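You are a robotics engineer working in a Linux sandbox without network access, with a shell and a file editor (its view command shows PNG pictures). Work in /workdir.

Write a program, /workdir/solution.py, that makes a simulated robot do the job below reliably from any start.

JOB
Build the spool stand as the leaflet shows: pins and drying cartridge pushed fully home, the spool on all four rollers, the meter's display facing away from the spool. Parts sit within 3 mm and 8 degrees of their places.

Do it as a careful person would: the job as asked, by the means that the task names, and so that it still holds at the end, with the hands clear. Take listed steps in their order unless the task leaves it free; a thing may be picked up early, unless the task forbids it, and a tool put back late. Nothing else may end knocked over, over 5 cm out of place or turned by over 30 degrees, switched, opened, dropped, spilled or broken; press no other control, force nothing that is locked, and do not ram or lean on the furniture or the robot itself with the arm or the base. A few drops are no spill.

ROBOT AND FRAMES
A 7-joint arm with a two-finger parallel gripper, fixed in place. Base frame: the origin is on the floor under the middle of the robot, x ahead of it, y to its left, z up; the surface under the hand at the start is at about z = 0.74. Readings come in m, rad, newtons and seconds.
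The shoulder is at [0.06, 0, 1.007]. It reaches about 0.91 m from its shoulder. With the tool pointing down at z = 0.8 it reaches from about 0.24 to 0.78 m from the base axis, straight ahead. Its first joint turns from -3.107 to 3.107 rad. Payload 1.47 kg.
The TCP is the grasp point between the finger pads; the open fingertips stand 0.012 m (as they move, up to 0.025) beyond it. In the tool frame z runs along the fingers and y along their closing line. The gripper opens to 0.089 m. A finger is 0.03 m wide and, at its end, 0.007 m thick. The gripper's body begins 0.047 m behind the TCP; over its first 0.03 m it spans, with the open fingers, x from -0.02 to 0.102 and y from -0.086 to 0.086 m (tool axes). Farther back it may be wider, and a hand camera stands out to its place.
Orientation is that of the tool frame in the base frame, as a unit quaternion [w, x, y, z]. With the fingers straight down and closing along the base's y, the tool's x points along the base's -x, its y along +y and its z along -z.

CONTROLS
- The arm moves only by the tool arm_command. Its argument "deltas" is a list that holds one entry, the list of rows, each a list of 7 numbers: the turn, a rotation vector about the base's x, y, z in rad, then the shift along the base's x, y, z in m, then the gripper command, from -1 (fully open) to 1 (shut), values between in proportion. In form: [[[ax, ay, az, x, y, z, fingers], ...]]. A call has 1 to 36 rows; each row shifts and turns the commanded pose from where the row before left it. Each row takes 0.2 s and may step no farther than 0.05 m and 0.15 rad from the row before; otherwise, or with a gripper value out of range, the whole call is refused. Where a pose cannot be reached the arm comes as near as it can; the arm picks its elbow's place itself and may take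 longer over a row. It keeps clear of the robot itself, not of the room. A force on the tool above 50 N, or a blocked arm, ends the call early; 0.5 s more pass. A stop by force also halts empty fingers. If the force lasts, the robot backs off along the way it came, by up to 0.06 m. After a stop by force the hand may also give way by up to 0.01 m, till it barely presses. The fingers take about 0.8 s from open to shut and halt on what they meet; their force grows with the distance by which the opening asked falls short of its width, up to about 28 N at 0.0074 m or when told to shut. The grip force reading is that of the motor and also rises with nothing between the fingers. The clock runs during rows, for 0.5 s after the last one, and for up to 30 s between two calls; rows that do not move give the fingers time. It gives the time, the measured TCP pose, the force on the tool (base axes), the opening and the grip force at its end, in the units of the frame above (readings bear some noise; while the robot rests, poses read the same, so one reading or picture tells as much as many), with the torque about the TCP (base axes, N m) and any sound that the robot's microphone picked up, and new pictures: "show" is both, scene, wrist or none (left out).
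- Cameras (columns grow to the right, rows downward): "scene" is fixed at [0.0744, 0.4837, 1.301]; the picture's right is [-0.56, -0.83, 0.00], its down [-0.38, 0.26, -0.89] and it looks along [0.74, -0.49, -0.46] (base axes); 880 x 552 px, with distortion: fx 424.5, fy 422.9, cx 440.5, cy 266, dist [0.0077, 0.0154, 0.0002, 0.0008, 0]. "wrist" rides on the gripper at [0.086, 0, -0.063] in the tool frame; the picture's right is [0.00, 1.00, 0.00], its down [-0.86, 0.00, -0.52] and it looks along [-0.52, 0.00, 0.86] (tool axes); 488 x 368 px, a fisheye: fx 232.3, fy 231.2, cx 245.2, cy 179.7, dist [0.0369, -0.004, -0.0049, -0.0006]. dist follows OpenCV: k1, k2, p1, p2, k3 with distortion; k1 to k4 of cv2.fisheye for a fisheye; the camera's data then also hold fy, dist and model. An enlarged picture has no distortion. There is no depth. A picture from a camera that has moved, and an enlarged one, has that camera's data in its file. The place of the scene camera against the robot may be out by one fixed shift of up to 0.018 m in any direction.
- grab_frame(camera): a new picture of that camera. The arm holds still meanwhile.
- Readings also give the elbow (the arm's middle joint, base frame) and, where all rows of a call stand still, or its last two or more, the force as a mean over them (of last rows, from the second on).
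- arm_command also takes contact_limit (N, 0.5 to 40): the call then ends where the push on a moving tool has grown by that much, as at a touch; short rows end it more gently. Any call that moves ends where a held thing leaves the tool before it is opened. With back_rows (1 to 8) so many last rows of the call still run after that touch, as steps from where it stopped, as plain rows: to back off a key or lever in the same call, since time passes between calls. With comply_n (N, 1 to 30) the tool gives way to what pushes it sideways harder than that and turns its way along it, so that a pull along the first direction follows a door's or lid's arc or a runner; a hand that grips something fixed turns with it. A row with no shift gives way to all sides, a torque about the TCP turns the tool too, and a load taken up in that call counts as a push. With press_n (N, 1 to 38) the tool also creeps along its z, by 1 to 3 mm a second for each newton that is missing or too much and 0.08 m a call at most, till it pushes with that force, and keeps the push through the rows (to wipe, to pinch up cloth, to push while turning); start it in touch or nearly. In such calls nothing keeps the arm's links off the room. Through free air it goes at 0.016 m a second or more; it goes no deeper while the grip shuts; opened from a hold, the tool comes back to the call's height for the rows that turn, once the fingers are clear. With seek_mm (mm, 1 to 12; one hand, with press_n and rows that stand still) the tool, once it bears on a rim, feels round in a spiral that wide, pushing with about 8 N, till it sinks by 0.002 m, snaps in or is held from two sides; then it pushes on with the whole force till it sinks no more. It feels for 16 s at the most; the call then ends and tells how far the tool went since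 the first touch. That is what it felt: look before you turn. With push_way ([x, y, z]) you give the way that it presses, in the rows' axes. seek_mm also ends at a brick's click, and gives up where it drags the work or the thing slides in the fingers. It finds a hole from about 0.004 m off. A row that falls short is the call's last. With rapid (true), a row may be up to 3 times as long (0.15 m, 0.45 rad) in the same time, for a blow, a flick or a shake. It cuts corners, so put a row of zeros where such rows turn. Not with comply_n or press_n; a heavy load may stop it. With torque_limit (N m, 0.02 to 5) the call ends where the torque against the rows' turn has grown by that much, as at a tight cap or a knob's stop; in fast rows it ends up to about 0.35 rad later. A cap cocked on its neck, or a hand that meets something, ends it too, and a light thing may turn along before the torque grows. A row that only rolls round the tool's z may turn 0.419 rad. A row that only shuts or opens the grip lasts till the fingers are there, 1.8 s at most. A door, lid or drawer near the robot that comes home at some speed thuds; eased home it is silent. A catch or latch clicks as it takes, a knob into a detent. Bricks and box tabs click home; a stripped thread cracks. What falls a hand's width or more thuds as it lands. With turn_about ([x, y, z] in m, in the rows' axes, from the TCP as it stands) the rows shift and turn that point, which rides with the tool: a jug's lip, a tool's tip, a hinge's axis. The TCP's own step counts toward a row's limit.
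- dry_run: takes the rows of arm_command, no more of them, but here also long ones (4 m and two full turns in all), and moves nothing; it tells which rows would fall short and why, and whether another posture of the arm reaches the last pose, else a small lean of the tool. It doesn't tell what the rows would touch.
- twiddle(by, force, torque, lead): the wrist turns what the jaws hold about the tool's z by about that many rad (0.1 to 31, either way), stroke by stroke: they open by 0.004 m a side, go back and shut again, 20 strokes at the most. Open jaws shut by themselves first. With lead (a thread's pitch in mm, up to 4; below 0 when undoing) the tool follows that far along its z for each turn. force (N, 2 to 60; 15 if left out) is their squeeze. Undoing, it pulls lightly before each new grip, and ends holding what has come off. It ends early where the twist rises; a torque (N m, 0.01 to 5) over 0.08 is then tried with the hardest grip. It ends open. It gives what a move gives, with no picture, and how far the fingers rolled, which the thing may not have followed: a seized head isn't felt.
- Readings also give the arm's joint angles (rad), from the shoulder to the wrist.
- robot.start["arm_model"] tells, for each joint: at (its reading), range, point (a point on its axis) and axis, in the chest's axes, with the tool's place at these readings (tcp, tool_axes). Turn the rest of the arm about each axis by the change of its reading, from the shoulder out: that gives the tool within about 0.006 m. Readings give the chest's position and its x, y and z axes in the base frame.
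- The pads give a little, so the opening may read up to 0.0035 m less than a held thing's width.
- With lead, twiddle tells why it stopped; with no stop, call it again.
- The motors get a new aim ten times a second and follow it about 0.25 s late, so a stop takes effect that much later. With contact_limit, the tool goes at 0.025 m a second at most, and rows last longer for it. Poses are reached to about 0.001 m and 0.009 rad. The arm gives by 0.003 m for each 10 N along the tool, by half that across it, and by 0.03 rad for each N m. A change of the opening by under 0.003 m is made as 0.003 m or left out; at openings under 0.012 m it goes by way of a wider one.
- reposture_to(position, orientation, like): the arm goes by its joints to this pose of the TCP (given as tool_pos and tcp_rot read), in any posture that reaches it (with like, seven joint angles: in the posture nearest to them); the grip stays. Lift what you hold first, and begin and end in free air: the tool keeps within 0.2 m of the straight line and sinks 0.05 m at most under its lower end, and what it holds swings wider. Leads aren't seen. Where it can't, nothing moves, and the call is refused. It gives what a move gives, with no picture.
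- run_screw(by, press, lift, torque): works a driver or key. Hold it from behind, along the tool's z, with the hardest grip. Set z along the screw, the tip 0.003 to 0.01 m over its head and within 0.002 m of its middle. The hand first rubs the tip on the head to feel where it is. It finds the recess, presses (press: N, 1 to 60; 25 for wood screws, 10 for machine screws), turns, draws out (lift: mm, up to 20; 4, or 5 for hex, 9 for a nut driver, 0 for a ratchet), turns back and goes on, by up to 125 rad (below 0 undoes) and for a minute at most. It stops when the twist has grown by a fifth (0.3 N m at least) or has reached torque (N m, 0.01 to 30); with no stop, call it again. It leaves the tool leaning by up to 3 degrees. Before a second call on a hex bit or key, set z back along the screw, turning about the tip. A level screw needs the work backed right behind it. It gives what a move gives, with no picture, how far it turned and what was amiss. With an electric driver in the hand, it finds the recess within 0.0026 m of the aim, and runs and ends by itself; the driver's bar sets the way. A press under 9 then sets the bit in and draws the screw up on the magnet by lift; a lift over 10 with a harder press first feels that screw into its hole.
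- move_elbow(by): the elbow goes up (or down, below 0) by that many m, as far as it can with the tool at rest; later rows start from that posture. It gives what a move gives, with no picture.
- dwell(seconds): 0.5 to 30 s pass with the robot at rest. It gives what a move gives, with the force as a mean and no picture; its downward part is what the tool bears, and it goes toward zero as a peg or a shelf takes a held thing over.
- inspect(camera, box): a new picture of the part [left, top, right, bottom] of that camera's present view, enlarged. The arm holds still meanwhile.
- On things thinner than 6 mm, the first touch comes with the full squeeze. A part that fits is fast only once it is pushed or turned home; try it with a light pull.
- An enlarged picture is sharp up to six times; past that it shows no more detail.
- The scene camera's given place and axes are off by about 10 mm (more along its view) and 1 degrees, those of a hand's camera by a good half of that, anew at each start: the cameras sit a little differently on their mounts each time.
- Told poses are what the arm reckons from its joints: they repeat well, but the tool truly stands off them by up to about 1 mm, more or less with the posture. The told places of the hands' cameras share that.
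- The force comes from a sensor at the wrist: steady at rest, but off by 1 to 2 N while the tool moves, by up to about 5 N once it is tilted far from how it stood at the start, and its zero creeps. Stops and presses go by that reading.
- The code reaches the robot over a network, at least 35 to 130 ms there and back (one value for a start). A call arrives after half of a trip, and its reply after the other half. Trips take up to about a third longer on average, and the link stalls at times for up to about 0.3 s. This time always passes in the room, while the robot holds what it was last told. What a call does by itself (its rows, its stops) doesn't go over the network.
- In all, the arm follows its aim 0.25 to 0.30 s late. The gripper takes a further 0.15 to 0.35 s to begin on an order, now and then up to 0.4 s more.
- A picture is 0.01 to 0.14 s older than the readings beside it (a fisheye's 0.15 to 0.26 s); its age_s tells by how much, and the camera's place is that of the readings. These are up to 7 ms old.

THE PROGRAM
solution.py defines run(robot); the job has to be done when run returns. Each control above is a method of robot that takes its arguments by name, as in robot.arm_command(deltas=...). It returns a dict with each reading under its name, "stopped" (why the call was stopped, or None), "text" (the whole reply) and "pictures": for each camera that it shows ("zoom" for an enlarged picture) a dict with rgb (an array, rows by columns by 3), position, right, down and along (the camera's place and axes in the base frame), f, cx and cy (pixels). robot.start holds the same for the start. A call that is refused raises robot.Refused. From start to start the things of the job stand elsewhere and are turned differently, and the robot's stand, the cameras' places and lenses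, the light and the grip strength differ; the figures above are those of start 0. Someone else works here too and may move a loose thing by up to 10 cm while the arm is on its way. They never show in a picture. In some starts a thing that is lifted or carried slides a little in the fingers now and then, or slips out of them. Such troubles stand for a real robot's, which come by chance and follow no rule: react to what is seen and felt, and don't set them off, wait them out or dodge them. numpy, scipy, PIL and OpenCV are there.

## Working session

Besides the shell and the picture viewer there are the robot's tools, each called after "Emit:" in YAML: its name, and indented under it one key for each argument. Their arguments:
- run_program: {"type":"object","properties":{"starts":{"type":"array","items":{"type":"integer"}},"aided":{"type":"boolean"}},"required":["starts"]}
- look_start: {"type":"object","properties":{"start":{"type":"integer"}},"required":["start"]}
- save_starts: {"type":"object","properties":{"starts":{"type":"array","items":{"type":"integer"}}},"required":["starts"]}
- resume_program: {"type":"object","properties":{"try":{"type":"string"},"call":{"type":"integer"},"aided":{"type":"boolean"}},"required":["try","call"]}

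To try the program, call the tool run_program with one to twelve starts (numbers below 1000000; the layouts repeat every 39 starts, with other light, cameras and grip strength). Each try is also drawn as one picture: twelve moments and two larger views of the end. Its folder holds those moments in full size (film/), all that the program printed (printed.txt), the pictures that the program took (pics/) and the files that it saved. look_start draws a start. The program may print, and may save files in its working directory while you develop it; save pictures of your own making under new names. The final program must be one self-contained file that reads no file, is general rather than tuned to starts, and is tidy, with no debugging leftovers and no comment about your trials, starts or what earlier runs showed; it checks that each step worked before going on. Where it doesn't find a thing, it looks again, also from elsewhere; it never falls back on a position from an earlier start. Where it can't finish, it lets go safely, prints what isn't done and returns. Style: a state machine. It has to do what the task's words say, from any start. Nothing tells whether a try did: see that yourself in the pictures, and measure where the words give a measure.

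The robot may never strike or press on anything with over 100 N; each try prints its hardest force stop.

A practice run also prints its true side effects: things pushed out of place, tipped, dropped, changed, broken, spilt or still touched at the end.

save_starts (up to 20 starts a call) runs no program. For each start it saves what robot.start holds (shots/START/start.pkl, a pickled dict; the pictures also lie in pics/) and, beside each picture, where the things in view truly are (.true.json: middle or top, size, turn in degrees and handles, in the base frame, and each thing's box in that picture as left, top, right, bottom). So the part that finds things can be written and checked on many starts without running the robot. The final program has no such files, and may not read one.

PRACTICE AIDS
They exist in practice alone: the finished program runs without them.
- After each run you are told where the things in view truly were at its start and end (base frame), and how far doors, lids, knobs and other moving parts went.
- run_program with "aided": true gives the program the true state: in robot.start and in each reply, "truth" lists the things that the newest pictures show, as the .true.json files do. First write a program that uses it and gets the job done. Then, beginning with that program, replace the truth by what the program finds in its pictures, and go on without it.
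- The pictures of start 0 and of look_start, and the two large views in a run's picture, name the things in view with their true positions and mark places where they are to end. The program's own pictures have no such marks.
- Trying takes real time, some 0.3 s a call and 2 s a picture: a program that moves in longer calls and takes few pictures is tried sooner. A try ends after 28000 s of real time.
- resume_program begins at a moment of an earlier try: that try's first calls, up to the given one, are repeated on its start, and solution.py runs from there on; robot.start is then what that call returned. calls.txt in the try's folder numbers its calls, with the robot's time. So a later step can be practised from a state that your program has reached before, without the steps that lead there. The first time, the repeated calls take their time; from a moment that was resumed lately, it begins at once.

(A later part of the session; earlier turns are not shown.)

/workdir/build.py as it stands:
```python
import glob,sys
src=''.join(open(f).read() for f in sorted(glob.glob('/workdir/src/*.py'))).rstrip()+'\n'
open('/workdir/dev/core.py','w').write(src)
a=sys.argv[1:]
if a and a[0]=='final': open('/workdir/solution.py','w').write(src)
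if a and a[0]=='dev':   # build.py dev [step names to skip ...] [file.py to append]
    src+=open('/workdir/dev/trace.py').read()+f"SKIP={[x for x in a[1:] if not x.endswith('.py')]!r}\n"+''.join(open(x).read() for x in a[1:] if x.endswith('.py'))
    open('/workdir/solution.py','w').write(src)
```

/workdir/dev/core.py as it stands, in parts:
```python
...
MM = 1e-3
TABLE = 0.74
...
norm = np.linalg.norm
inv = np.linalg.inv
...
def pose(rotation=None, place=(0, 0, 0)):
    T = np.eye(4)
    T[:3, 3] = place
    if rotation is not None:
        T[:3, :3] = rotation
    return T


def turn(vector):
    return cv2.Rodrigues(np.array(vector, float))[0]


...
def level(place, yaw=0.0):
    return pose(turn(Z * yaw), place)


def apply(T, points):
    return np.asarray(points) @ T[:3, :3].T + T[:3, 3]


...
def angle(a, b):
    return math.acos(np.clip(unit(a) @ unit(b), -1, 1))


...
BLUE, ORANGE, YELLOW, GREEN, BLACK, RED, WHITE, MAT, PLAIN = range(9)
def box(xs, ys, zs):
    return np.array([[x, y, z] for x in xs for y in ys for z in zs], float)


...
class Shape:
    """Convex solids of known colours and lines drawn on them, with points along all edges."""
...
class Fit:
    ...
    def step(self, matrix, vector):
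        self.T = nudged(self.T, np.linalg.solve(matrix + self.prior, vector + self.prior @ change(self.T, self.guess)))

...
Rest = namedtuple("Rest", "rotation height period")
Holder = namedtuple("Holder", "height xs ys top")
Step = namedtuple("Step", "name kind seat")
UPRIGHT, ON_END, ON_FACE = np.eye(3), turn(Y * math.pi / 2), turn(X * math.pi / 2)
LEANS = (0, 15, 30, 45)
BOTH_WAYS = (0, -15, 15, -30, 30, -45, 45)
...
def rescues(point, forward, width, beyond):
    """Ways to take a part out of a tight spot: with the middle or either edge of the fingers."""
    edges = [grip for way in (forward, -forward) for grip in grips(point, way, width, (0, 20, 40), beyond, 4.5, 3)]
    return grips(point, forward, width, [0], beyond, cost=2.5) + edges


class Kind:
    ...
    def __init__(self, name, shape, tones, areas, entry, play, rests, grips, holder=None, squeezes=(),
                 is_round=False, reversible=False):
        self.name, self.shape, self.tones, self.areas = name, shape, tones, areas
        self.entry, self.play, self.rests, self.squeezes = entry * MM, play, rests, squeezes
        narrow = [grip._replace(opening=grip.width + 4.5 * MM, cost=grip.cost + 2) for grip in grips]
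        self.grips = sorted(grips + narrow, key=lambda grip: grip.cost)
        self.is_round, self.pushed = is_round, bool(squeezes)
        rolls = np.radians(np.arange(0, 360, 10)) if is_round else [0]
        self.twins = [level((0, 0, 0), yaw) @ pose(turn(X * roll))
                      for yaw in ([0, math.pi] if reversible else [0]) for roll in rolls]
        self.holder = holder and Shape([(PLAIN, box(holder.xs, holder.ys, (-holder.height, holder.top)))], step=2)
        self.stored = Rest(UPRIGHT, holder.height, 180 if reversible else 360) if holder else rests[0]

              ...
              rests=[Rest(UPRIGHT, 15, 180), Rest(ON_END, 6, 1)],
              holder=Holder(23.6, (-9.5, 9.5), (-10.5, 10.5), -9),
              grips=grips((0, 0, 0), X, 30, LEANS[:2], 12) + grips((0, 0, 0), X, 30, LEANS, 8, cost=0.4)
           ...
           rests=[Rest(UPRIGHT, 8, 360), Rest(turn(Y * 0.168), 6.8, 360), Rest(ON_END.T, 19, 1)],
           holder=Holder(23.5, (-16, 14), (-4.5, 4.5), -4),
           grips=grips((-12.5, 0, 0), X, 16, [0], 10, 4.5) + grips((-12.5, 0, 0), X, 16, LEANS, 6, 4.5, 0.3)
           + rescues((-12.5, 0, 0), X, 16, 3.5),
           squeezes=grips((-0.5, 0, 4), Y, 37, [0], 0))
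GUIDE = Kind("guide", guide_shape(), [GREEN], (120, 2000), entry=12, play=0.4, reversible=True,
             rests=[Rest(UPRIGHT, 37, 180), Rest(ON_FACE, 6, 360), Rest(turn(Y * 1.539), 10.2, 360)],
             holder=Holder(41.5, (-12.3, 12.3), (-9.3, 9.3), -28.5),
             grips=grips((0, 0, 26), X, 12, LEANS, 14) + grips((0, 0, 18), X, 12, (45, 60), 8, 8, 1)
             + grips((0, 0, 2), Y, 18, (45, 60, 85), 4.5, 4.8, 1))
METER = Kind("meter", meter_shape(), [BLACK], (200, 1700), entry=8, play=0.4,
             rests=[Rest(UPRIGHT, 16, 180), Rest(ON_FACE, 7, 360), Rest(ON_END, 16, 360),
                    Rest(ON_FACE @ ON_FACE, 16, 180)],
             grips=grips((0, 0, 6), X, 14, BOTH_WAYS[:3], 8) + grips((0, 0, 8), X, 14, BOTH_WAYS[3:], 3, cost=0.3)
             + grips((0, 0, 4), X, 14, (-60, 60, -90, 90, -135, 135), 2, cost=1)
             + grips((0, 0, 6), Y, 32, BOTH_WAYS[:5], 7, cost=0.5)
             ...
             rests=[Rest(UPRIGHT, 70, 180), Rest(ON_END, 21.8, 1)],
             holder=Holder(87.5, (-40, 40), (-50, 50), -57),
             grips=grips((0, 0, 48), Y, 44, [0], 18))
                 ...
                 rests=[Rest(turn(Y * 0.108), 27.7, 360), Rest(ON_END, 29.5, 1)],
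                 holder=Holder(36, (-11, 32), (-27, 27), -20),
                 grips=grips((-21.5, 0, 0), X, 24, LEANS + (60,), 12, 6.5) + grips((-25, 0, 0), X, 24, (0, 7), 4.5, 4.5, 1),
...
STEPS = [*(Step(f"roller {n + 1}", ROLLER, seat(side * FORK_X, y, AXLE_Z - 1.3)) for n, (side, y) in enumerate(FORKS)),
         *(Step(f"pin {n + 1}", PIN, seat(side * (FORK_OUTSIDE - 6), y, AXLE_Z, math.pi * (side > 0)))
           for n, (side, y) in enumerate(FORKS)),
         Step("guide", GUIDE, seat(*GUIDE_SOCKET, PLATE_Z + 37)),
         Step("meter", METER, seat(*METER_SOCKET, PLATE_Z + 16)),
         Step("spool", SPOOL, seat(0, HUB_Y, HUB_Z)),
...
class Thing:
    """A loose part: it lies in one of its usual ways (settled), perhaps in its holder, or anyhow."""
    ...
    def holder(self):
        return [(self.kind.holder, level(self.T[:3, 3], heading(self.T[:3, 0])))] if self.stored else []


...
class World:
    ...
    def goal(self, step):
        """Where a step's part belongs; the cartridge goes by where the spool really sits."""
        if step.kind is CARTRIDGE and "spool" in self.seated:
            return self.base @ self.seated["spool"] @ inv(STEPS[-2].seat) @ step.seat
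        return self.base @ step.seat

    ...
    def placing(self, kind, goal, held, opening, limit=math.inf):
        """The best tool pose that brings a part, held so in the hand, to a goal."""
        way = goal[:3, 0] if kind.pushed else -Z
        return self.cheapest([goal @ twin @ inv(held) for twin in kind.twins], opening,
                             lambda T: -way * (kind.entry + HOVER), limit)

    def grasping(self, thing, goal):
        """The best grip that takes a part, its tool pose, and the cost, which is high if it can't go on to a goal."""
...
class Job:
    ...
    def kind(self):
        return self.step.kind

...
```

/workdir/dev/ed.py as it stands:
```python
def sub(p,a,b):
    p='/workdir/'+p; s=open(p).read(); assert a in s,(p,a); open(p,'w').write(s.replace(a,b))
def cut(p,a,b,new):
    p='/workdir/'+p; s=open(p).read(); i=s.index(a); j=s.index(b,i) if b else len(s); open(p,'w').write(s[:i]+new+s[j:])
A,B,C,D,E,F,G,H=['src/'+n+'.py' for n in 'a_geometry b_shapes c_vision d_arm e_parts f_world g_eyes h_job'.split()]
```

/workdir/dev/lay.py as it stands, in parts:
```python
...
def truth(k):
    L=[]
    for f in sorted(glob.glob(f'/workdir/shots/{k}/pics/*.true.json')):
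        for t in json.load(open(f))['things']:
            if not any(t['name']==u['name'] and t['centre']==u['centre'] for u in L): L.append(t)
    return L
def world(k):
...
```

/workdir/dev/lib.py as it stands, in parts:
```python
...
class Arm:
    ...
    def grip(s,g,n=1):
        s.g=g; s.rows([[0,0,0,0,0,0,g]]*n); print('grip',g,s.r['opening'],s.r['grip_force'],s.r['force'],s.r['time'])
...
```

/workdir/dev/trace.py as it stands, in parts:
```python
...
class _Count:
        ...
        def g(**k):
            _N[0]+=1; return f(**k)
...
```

```bash
cd /workdir; PYTHONPATH=dev python3 - <<'E'
from ed import *
sub(E,'+ rescues((-12.5, 0, 0), X, 16, 3.5)','+ rescues((-12.5, 0, 0), X, 16, 3.5) + rescues((0, 0, 0), Y, 38, 3)')
sub(E,'''Holder = namedtuple("Holder", "height xs ys top")''','''Holder = namedtuple("Holder", "height xs ys top plate")''')
sub(E,'''        self.holder = holder and Shape([(PLAIN, box(holder.xs, holder.ys, (-holder.height, holder.top)))], step=2)''',
'''        self.holder = holder and Shape([(PLAIN, box(holder.xs, holder.ys, (-holder.height, holder.top))),
                                        (PLAIN, box(*holder.plate, (-holder.height, HOLDER_PLATE - holder.height)))], step=2)''')
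sub(E,'(-10.5, 10.5), -9)','(-10.5, 10.5), -9, [(-30, 30), (-27, 27)])')
sub(E,'(-4.5, 4.5), -4)','(-4.5, 4.5), -4, [(-41, 99), (-28, 28)])')
sub(E,'(-9.3, 9.3), -28.5)','(-9.3, 9.3), -28.5, [(-30, 30), (-26, 26)])')
sub(E,'(-50, 50), -57)','(-50, 50), -57, [(-40, 40), (-50, 50)])')
sub(E,'(-27, 27), -20)','(-27, 27), -20, [(-23, 32), (-27, 27)])')
sub(E,'LEANS = (0,','HOLDER_PLATE = 4.5\nLEANS = (0,')
E
python3 build.py dev; cd dev;  OMP_NUM_THREADS=1 python3 mc.py pin 120 2; python3 - <<'E'
from lay import *
S={}
for k in range(39):
    L=truth(k)
    for t in L:
        if any(x in t['name'] for x in('holder','rest','chock')):
            H=level(t['centre'],math.radians(t['yaw'])); n={'roller holder':'yellow axle pin','guide holder':'green filament guide','cartridge rest':'white drying cartridge','spool chock':'small red spool'}[t['name']]
            u=min((u for u in L if u['name']==n),key=lambda u:norm(np.array(u['centre'])-t['centre']))
            S.setdefault(t['name'],Counter())[(tuple(t['size']),tuple(np.round(apply(inv(H),u['centre'])*500)*2),round((u['yaw']-t['yaw'])%180/5)*5)]+=1
for n,c in S.items(): print(n,[(a,[int(x) for x in b],y,m) for (a,b,y),m in c.most_common(3)])
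E
```

```text
[((0, 'off', 'direct'), 18), ((0, 'off', 'none'), 1), ((0, 'off', 'regrasp'), 19), ((0, 'on', 'direct'), 6), ((0, 'on', 'none'), 3), ((0, 'on', 'regrasp'), 11), ((1, 'off', 'direct'), 25), ((1, 'off', 'none'), 11), ((1, 'off', 'regrasp'), 6), ((1, 'on', 'direct'), 11), ((1, 'on', 'none'), 3), ((1, 'on', 'regrasp'), 6)] mean 2.5 max 14.5 s
[('none', 4, 28, 1, '4', [2, 133], 4), ('none', 11, 5, 1, '1', [0, 28], 6), ('none', 13, 34, 1, '4', [71, 87], -88), ('none', 19, 22, 1, '2', [85, -63], 33), ('none', 31, 21, 0, '4', [-86, 48], -65), ('none', 70, 25, 0, '2', [45, -50], 131), ('none', 82, 27, 1, '4', [71, -79], -106), ('none', 84, 25, 1, '3', [80, 70], -54), ('none', 86, 14, 1, '3', [92, -103], 6), ('none', 88, 19, 0, '1', [31, -47], -113), ('none', 90, 19, 1, '3', [-45, 93], 105), ('none', 91, 28, 1, '2', [82, 89], 86), ('none', 101, 23, 1, '2', [74, -38], -76), ('none', 102, 2, 1, '1', [-78, -43], -121), ('none', 110, 19, 1, '1', [-86, 57], 117), ('none', 113, 26, 1, '3', [-2, 32], -51)]
roller holder [((0.14, 0.11, 0.022), [30, 28, 14], 0, 10), ((0.14, 0.11, 0.022), [28, 28, 14], 0, 9), ((0.14, 0.11, 0.022), [-28, 28, 14], 0, 8)]
cartridge rest [((0.054, 0.052, 0.016), [4, 0, 28], 0, 21), ((0.054, 0.052, 0.016), [6, 0, 28], 0, 2), ((0.054, 0.052, 0.016), [4, -2, 28], 0, 1)]
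spool chock [((0.08, 0.1, 0.031), [0, 0, 72], 175, 6), ((0.08, 0.1, 0.031), [0, 0, 72], 180, 4)]
guide holder [((0.06, 0.11, 0.013), [0, 30, 36], 0, 18)]
```

```bash
cd /workdir; PYTHONPATH=dev python3 - <<'E'
from ed import *
sub(E,'+ rescues((0, 0, 0), Y, 38, 3)','\n           + [grip._replace(T=pose(turn(Y * tilt)) @ grip.T) for grip in rescues((0, 0, 0), Y, 38, 3.5) for tilt in (0, -0.168)]')
sub(E,'(0, 20, 40), beyond, 4.5, 3)','(0, 10, 25, 40), beyond, 4.5, 3)')
E
python3 build.py dev; cd dev;  OMP_NUM_THREADS=1 python3 mc.py pin 120 2; for k in roller guide meter cartridge spool; do echo $k; OMP_NUM_THREADS=1 python3 mc.py $k 40 9 1.4; done
```

```text
[((0, 'off', 'direct'), 18), ((0, 'off', 'none'), 1), ((0, 'off', 'regrasp'), 19), ((0, 'on', 'direct'), 7), ((0, 'on', 'none'), 1), ((0, 'on', 'regrasp'), 12), ((1, 'off', 'direct'), 25), ((1, 'off', 'none'), 1), ((1, 'off', 'regrasp'), 16), ((1, 'on', 'direct'), 11), ((1, 'on', 'none'), 2), ((1, 'on', 'regrasp'), 7)] mean 5.0 max 25.5 s
[('none', 31, 21, 0, '4', [-86, 48], -65), ('none', 90, 19, 1, '3', [-45, 93], 105), ('none', 113, 26, 1, '3', [-2, 32], -51), ('none', 114, 28, 1, '1', [-68, -137], -155), ('none', 115, 24, 0, '3', [21, 12], -49)]
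roller
[((0, 'off', 'direct'), 15), ((0, 'on', 'direct'), 3), ((1, 'off', 'direct'), 18), ((1, 'off', 'none'), 1), ((1, 'on', 'direct'), 2), ((1, 'on', 'none'), 1)] mean 3.7 max 14.3 s
[('none', 11, 5, 1, '1', [0, 40], 6), ('none', 30, 4, 1, '1', [-20, -160], 82)]
guide
[((0, 'off', 'direct'), 10), ((0, 'off', 'none'), 1), ((0, 'on', 'direct'), 4), ((1, 'off', 'direct'), 2), ((1, 'off', 'none'), 3), ((1, 'off', 'stuck'), 8), ((2, 'off', 'direct'), 3), ((2, 'off', 'none'), 6), ((2, 'off', 'stuck'), 2), ((2, 'on', 'none'), 1)] mean 1.5 max 6.6 s
[('stuck', 0, 33, 1, 'e', [-64, -180], 166), ('stuck', 1, 18, 1, 'e', [126, -139], -153), ('none', 5, 11, 1, 'e', [133, 156], -56), ('none', 6, 26, 2, 'e', [-106, -176], -158), ('stuck', 7, 36, 1, 'e', [111, 108], -58), ('stuck', 9, 25, 2, 'e', [116, 141], -165), ('none', 10, 30, 2, 'e', [-82, 129], -159), ('none', 14, 5, 2, 'e', [-39, 79], -97), ('none', 15, 36, 2, 'e', [88, -61], -123), ('none', 17, 28, 2, 'e', [-95, 23], -82), ('stuck', 18, 30, 1, 'e', [-106, -73], 53), ('stuck', 19, 22, 1, 'e', [119, -89], -57), ('none', 22, 30, 1, 'e', [-84, -161], 23), ('none', 23, 1, 2, 'e', [40, -146], -173), ('none', 26, 33, 1, 'e', [-74, -169], 57), ('stuck', 28, 25, 2, 'e', [108, 104], -124)]
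meter
[((0, 'off', 'direct'), 7), ((0, 'off', 'none'), 1), ((0, 'off', 'regrasp'), 1), ((0, 'on', 'none'), 1), ((0, 'on', 'regrasp'), 1), ((1, 'off', 'none'), 3), ((1, 'off', 'stuck'), 6), ((1, 'on', 'none'), 1), ((2, 'off', 'none'), 3), ((2, 'off', 'stuck'), 10), ((2, 'on', 'regrasp'), 1), ((3, 'off', 'none'), 5)] mean 2.4 max 7.6 s
[('none', 0, 33, 2, 'r', [-64, -180], 166), ('none', 1, 18, 2, 'r', [126, -139], -153), ('none', 2, 32, 1, 'r', [-56, 123], 86), ('none', 4, 17, 2, 'r', [-35, 118], 127), ('none', 5, 26, 3, 'r', [86, 6], -2), ('stuck', 7, 36, 2, 'r', [111, 108], -58), ('stuck', 8, 28, 1, 'r', [136, -71], 70), ('stuck', 9, 25, 2, 'r', [116, 141], -165), ('none', 10, 30, 3, 'r', [-82, 129], -159), ('none', 11, 5, 0, 'r', [0, 40], -37), ('stuck', 12, 23, 1, 'r', [125, -122], -2), ('stuck', 15, 36, 2, 'r', [88, -61], -123), ('stuck', 16, 21, 2, 'r', [-19, -159], 176), ('none', 17, 28, 3, 'r', [-95, 23], -82), ('stuck', 18, 30, 1, 'r', [-106, -73], 53), ('stuck', 19, 22, 1, 'r', [119, -89], -57)]
cartridge
[((0, 'off', 'direct'), 18), ((0, 'off', 'none'), 2), ((1, 'off', 'direct'), 20)] mean 1.9 max 4.6 s
[('none', 2, 32, 0, 'e', [-56, 123], 86), ('none', 26, 33, 0, 'e', [-74, -169], 57)]
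spool
[((0, 'off', 'direct'), 28), ((0, 'off', 'none'), 2), ((1, 'off', 'none'), 10)] mean 0.1 max 0.2 s
[('none', 0, 33, 1, 'l', [-64, -180], 166), ('none', 1, 25, 1, 'l', [-132, 99], 58), ('none', 3, 23, 1, 'l', [121, -115], 160), ('none', 4, 11, 1, 'l', [124, 65], 47), ('none', 9, 25, 1, 'l', [116, 141], -165), ('none', 16, 0, 1, 'l', [-134, 147], 41), ('none', 17, 25, 1, 'l', [31, -193], -71), ('none', 23, 22, 0, 'l', [47, -170], -47), ('none', 26, 33, 0, 'l', [-74, -169], 57), ('none', 27, 16, 1, 'l', [81, -192], 103), ('none', 32, 25, 1, 'l', [132, 183], 106), ('none', 37, 6, 1, 'l', [45, -169], 156)]
```

```bash
cd /workdir/dev; cat > t14.py <<'E'
from lay import *
for kind,rest in((GUIDE,1),(GUIDE,2),(METER,1),(METER,2),(METER,3)):
  for k in (0,18):
    w=world(k); step=[s for s in STEPS if s.kind is kind][0]
    for s in STEPS[:[x.name for x in STEPS].index(step.name)+1]:
        th=[t for t in w.loose if t.kind is s.kind][0]; w.loose.remove(th); w.empty_holders+=th.holder()
        if s is not step: w.seated[s.name]=s.seat
    r=kind.rests[rest]; out=[]
    p={0:(.42,.3),18:(.45,-.12)}[k]
    for yaw in range(0,360,45):
        th=Thing(kind,level((*p,TABLE+r.height*MM),math.radians(yaw))@pose(r.rotation),True); w.loose.append(th); out.append('%.1f'%w.grasping(th,w.goal(step))[2]); w.loose.remove(th)
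    print(kind.name,rest,k,out,len(w.bare_spots))
    if k==0: print('   place',[('%d'%(g.width*1e3),'%.0f'%math.degrees(angle(g.T[:3,2],-Z)),'%.1f'%w.placing(kind,w.goal(step),inv(g.T),g.opening)[1]) for g in kind.grips if g.opening>g.width+.01 and angle(g.T[:3,2],-Z)>.7 and g.T[2,0]>0])
E
python3 t14.py
```

```text
guide 1 0 ['21.0', '21.1', '21.0', '21.0', '21.0', '21.0', '21.0', '21.0'] 310
   place [('12', '45', '2.2'), ('12', '45', '2.2'), ('12', '60', '3.9'), ('18', '45', 'inf'), ('18', '60', 'inf'), ('18', '85', 'inf')]
guide 1 18 ['21.0', '21.0', '21.0', '21.0', '21.0', '21.0', '21.0', '21.0'] 315
guide 2 0 ['10.7', '6.3', '5.2', '5.2', '5.2', '5.1', '5.2', 'inf'] 310
   place [('12', '45', '2.2'), ('12', '45', '2.2'), ('12', '60', '3.9'), ('18', '45', 'inf'), ('18', '60', 'inf'), ('18', '85', 'inf')]
guide 2 18 ['22.5', '22.0', '22.0', '22.0', '22.0', '22.0', '22.0', '22.1'] 315
meter 1 0 ['21.0', '21.1', '21.0', '21.0', '21.0', '21.0', '21.0', '21.0'] 310
   place [('14', '45', '2.2'), ('14', '45', 'inf'), ('14', '60', '3.9'), ('14', '60', 'inf'), ('14', '90', 'inf'), ('14', '90', 'inf'), ('14', '135', 'inf'), ('14', '135', 'inf'), ('32', '45', 'inf'), ('32', '60', 'inf'), ('32', '85', 'inf'), ('32', '45', '6.4'), ('32', '60', 'inf'), ('32', '85', 'inf')]
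meter 1 18 ['21.0', '21.0', '21.0', '21.0', '21.0', '21.0', '21.0', '21.0'] 315
meter 2 0 ['21.0', '21.0', '21.0', '21.0', '21.0', '21.0', '21.0', '21.0'] 310
   place [('14', '45', '2.2'), ('14', '45', 'inf'), ('14', '60', '3.9'), ('14', '60', 'inf'), ('14', '90', 'inf'), ('14', '90', 'inf'), ('14', '135', 'inf'), ('14', '135', 'inf'), ('32', '45', 'inf'), ('32', '60', 'inf'), ('32', '85', 'inf'), ('32', '45', '6.4'), ('32', '60', 'inf'), ('32', '85', 'inf')]
meter 2 18 ['21.0', '21.0', '21.0', '21.0', '21.0', '21.0', '21.0', '21.0'] 315
meter 3 0 ['inf', 'inf', 'inf', 'inf', 'inf', 'inf', 'inf', 'inf'] 310
   place [('14', '45', '2.2'), ('14', '45', 'inf'), ('14', '60', '3.9'), ('14', '60', 'inf'), ('14', '90', 'inf'), ('14', '90', 'inf'), ('14', '135', 'inf'), ('14', '135', 'inf'), ('32', '45', 'inf'), ('32', '60', 'inf'), ('32', '85', 'inf'), ('32', '45', '6.4'), ('32', '60', 'inf'), ('32', '85', 'inf')]
meter 3 18 ['inf', 'inf', 'inf', 'inf', 'inf', 'inf', 'inf', 'inf'] 315
```

```bash
cd /workdir; wc -l src/*.py; ls dev
```

```text
  102 src/a_geometry.py
  207 src/b_shapes.py
  304 src/c_vision.py
  135 src/d_arm.py
  117 src/e_parts.py
  245 src/f_world.py
  165 src/g_eyes.py
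  486 src/h_job.py
 1761 total
__pycache__
a.png
b.png
colstat.py
core.py
ed.py
ex.py
fitdims.py
geo.py
ims.py
lay.py
lib.py
mc.py
mont.py
parts.py
pins.py
plan_all.py
resume.py
rv.py
s1.pkl
s2.pkl
s3.pkl
s4.pkl
sheet.py
sheet0.png
sheet1.png
sheet2.png
sheet3.png
sol_023.py
t1.py
t10.py
t11.py
t12.py
t13.py
t14.py
t2.py
t3.py
t4.py
t5.py
t6.py
t7.py
t8.py
t9.py
top.py
tr.sh
trace.py
viz.py
x_drop.py
```

```bash
cd /workdir; cat src/e_parts.py
```

```text
# ---------------------------------------------------------------- the parts and the leaflet's steps

Grip = namedtuple("Grip", "T width opening cost")
Rest = namedtuple("Rest", "rotation height period")
Holder = namedtuple("Holder", "height xs ys top plate")
Step = namedtuple("Step", "name kind seat")
UPRIGHT, ON_END, ON_FACE = np.eye(3), turn(Y * math.pi / 2), turn(X * math.pi / 2)
HOLDER_PLATE = 4.5
LEANS = (0, 15, 30, 45)
BOTH_WAYS = (0, -15, 15, -30, 30, -45, 45)


def grips(point, forward, width, leans, beyond, room=99, cost=0.0):
    """Ways to hold a part at a point, in its own axes (mm, degrees).

    The fingers come down leaning towards forward, end beyond the point, and stay within room of it on that side.
    """
    found = []
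    for lean in np.radians(leans):
        s, c = math.sin(lean), math.cos(lean)
        approach, across = forward * s - Z * c, forward * c + Z * s
        depth = min(beyond, (room - 3 * c) / s) if s > 0 else beyond
        back = max(0, 16 - (room - depth * s) / abs(c))
        place = (np.array(point) + approach * depth - across * back) * MM - approach * tip_depth(width * MM)
        found += [Grip(pose(np.c_[x, np.cross(approach, x), approach], place), width * MM, (width + 12) * MM, cost)
                  for x in (across, -across)]
    return found


def rescues(point, forward, width, beyond):
    """Ways to take a part out of a tight spot: with the middle or either edge of the fingers."""
    edges = [grip for way in (forward, -forward) for grip in grips(point, way, width, (0, 10, 25, 40), beyond, 4.5, 3)]
    return grips(point, forward, width, [0], beyond, cost=2.5) + edges


class Kind:
    """What is known of a sort of part. Round parts lie along their x axis; lengths are given in mm.

    areas bound its patch in a picture, entry is its way from first touch to home, play its slack in the seat,
    rests are the ways it can lie, and squeezes are the grips that press it home against what takes it.
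    """

    def __init__(self, name, shape, tones, areas, entry, play, rests, grips, holder=None, squeezes=(),
                 is_round=False, reversible=False):
        self.name, self.shape, self.tones, self.areas = name, shape, tones, areas
        self.entry, self.play, self.rests, self.squeezes = entry * MM, play, rests, squeezes
        narrow = [grip._replace(opening=grip.width + 4.5 * MM, cost=grip.cost + 2) for grip in grips]
        self.grips = sorted(grips + narrow, key=lambda grip: grip.cost)
        self.is_round, self.pushed = is_round, bool(squeezes)
        rolls = np.radians(np.arange(0, 360, 10)) if is_round else [0]
        self.twins = [level((0, 0, 0), yaw) @ pose(turn(X * roll))
                      for yaw in ([0, math.pi] if reversible else [0]) for roll in rolls]
        self.holder = holder and Shape([(PLAIN, box(holder.xs, holder.ys, (-holder.height, holder.top))),
                                        (PLAIN, box(*holder.plate, (-holder.height, HOLDER_PLATE - holder.height)))], step=2)
        self.stored = Rest(UPRIGHT, holder.height, 180 if reversible else 360) if holder else rests[0]

    def like(self, T, other):
        """Of the poses that look the same as T, the one nearest to the other."""
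        T = min((T @ twin for twin in self.twins), key=lambda twin: -np.trace(twin[:3, :3].T @ other[:3, :3]))
        return pose(swing(other[:3, 0], T[:3, 0]) @ other[:3, :3], T[:3, 3]) if self.is_round else T


ROLLER = Kind("roller", roller_shape(), [ORANGE], (90, 1100), entry=24.5, play=0.6, is_round=True, reversible=True,
              rests=[Rest(UPRIGHT, 15, 180), Rest(ON_END, 6, 1)],
              holder=Holder(23.6, (-9.5, 9.5), (-10.5, 10.5), -9, [(-30, 30), (-27, 27)]),
              grips=grips((0, 0, 0), X, 30, LEANS[:2], 12) + grips((0, 0, 0), X, 30, LEANS, 8, cost=0.4)
              + grips((0, 0, 0), X, 30, (30, 45, 60), 8, 4.8, 1)
              + rescues((0, 0, 0), X, 30, 4) + rescues((0, 0, 8), Y, 12, 6))
PIN = Kind("pin", pin_shape(), [YELLOW], (60, 500), entry=25, play=0.25, is_round=True,
           rests=[Rest(UPRIGHT, 8, 360), Rest(turn(Y * 0.168), 6.8, 360), Rest(ON_END.T, 19, 1)],
           holder=Holder(23.5, (-16, 14), (-4.5, 4.5), -4, [(-41, 99), (-28, 28)]),
           grips=grips((-12.5, 0, 0), X, 16, [0], 10, 4.5) + grips((-12.5, 0, 0), X, 16, LEANS, 6, 4.5, 0.3)
           + rescues((-12.5, 0, 0), X, 16, 3.5) 
           + [grip._replace(T=pose(turn(Y * tilt)) @ grip.T) for grip in rescues((0, 0, 0), Y, 38, 3.5) for tilt in (0, -0.168)],
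           squeezes=grips((-0.5, 0, 4), Y, 37, [0], 0))
GUIDE = Kind("guide", guide_shape(), [GREEN], (120, 2000), entry=12, play=0.4, reversible=True,
             rests=[Rest(UPRIGHT, 37, 180), Rest(ON_FACE, 6, 360), Rest(turn(Y * 1.539), 10.2, 360)],
             holder=Holder(41.5, (-12.3, 12.3), (-9.3, 9.3), -28.5, [(-30, 30), (-26, 26)]),
             grips=grips((0, 0, 26), X, 12, LEANS, 14) + grips((0, 0, 18), X, 12, (45, 60), 8, 8, 1)
             + grips((0, 0, 2), Y, 18, (45, 60, 85), 4.5, 4.8, 1))
METER = Kind("meter", meter_shape(), [BLACK], (200, 1700), entry=8, play=0.4,
             rests=[Rest(UPRIGHT, 16, 180), Rest(ON_FACE, 7, 360), Rest(ON_END, 16, 360),
                    Rest(ON_FACE @ ON_FACE, 16, 180)],
             grips=grips((0, 0, 6), X, 14, BOTH_WAYS[:3], 8) + grips((0, 0, 8), X, 14, BOTH_WAYS[3:], 3, cost=0.3)
             + grips((0, 0, 4), X, 14, (-60, 60, -90, 90, -135, 135), 2, cost=1)
             + grips((0, 0, 6), Y, 32, BOTH_WAYS[:5], 7, cost=0.5)
             + [grip for side in (-Y, Y) for grip in grips((0, 0, 10), side, 32, (45, 60, 85), 5, 5.8, 1)])
SPOOL = Kind("spool", spool_shape(), [RED, BLACK], (3500, 26000), entry=8, play=1.5, is_round=True, reversible=True,
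             rests=[Rest(UPRIGHT, 70, 180), Rest(ON_END, 21.8, 1)],
             holder=Holder(87.5, (-40, 40), (-50, 50), -57, [(-40, 40), (-50, 50)]),
             grips=grips((0, 0, 48), Y, 44, [0], 18))
CARTRIDGE = Kind("cartridge", cartridge_shape(), [WHITE], (700, 5000), entry=40, play=1, is_round=True,
                 rests=[Rest(turn(Y * 0.108), 27.7, 360), Rest(ON_END, 29.5, 1)],
                 holder=Holder(36, (-11, 32), (-27, 27), -20, [(-23, 32), (-27, 27)]),
                 grips=grips((-21.5, 0, 0), X, 24, LEANS + (60,), 12, 6.5) + grips((-25, 0, 0), X, 24, (0, 7), 4.5, 4.5, 1),
                 squeezes=grips((9.8, 0, 23), Y, 47, [0], 0))
KINDS = [SPOOL, CARTRIDGE, ROLLER, PIN, GUIDE, METER]

BASE_GRIPS = [grip for y in FORK_ROWS for grip in grips((0, y, AXLE_Z), Y, 2 * FORK_OUTSIDE, BOTH_WAYS[:5], 10)]


def seat(x, y, z, yaw=0.0):
    return level(np.array([x, y, z]) * MM, yaw)


FORKS = [(side, y) for y in FORK_ROWS for side in (-1, 1)]
HUB_Y = sum(FORK_ROWS) / 2
HUB_Z = AXLE_Z - 1 + math.sqrt(82.5 ** 2 - (FORK_ROWS[1] - HUB_Y) ** 2)
STEPS = [*(Step(f"roller {n + 1}", ROLLER, seat(side * FORK_X, y, AXLE_Z - 1.3)) for n, (side, y) in enumerate(FORKS)),
         *(Step(f"pin {n + 1}", PIN, seat(side * (FORK_OUTSIDE - 6), y, AXLE_Z, math.pi * (side > 0)))
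           for n, (side, y) in enumerate(FORKS)),
         Step("guide", GUIDE, seat(*GUIDE_SOCKET, PLATE_Z + 37)),
         Step("meter", METER, seat(*METER_SOCKET, PLATE_Z + 16)),
         Step("spool", SPOOL, seat(0, HUB_Y, HUB_Z)),
         Step("cartridge", CARTRIDGE, seat(11.4, HUB_Y, HUB_Z - 0.6, math.pi))]
```

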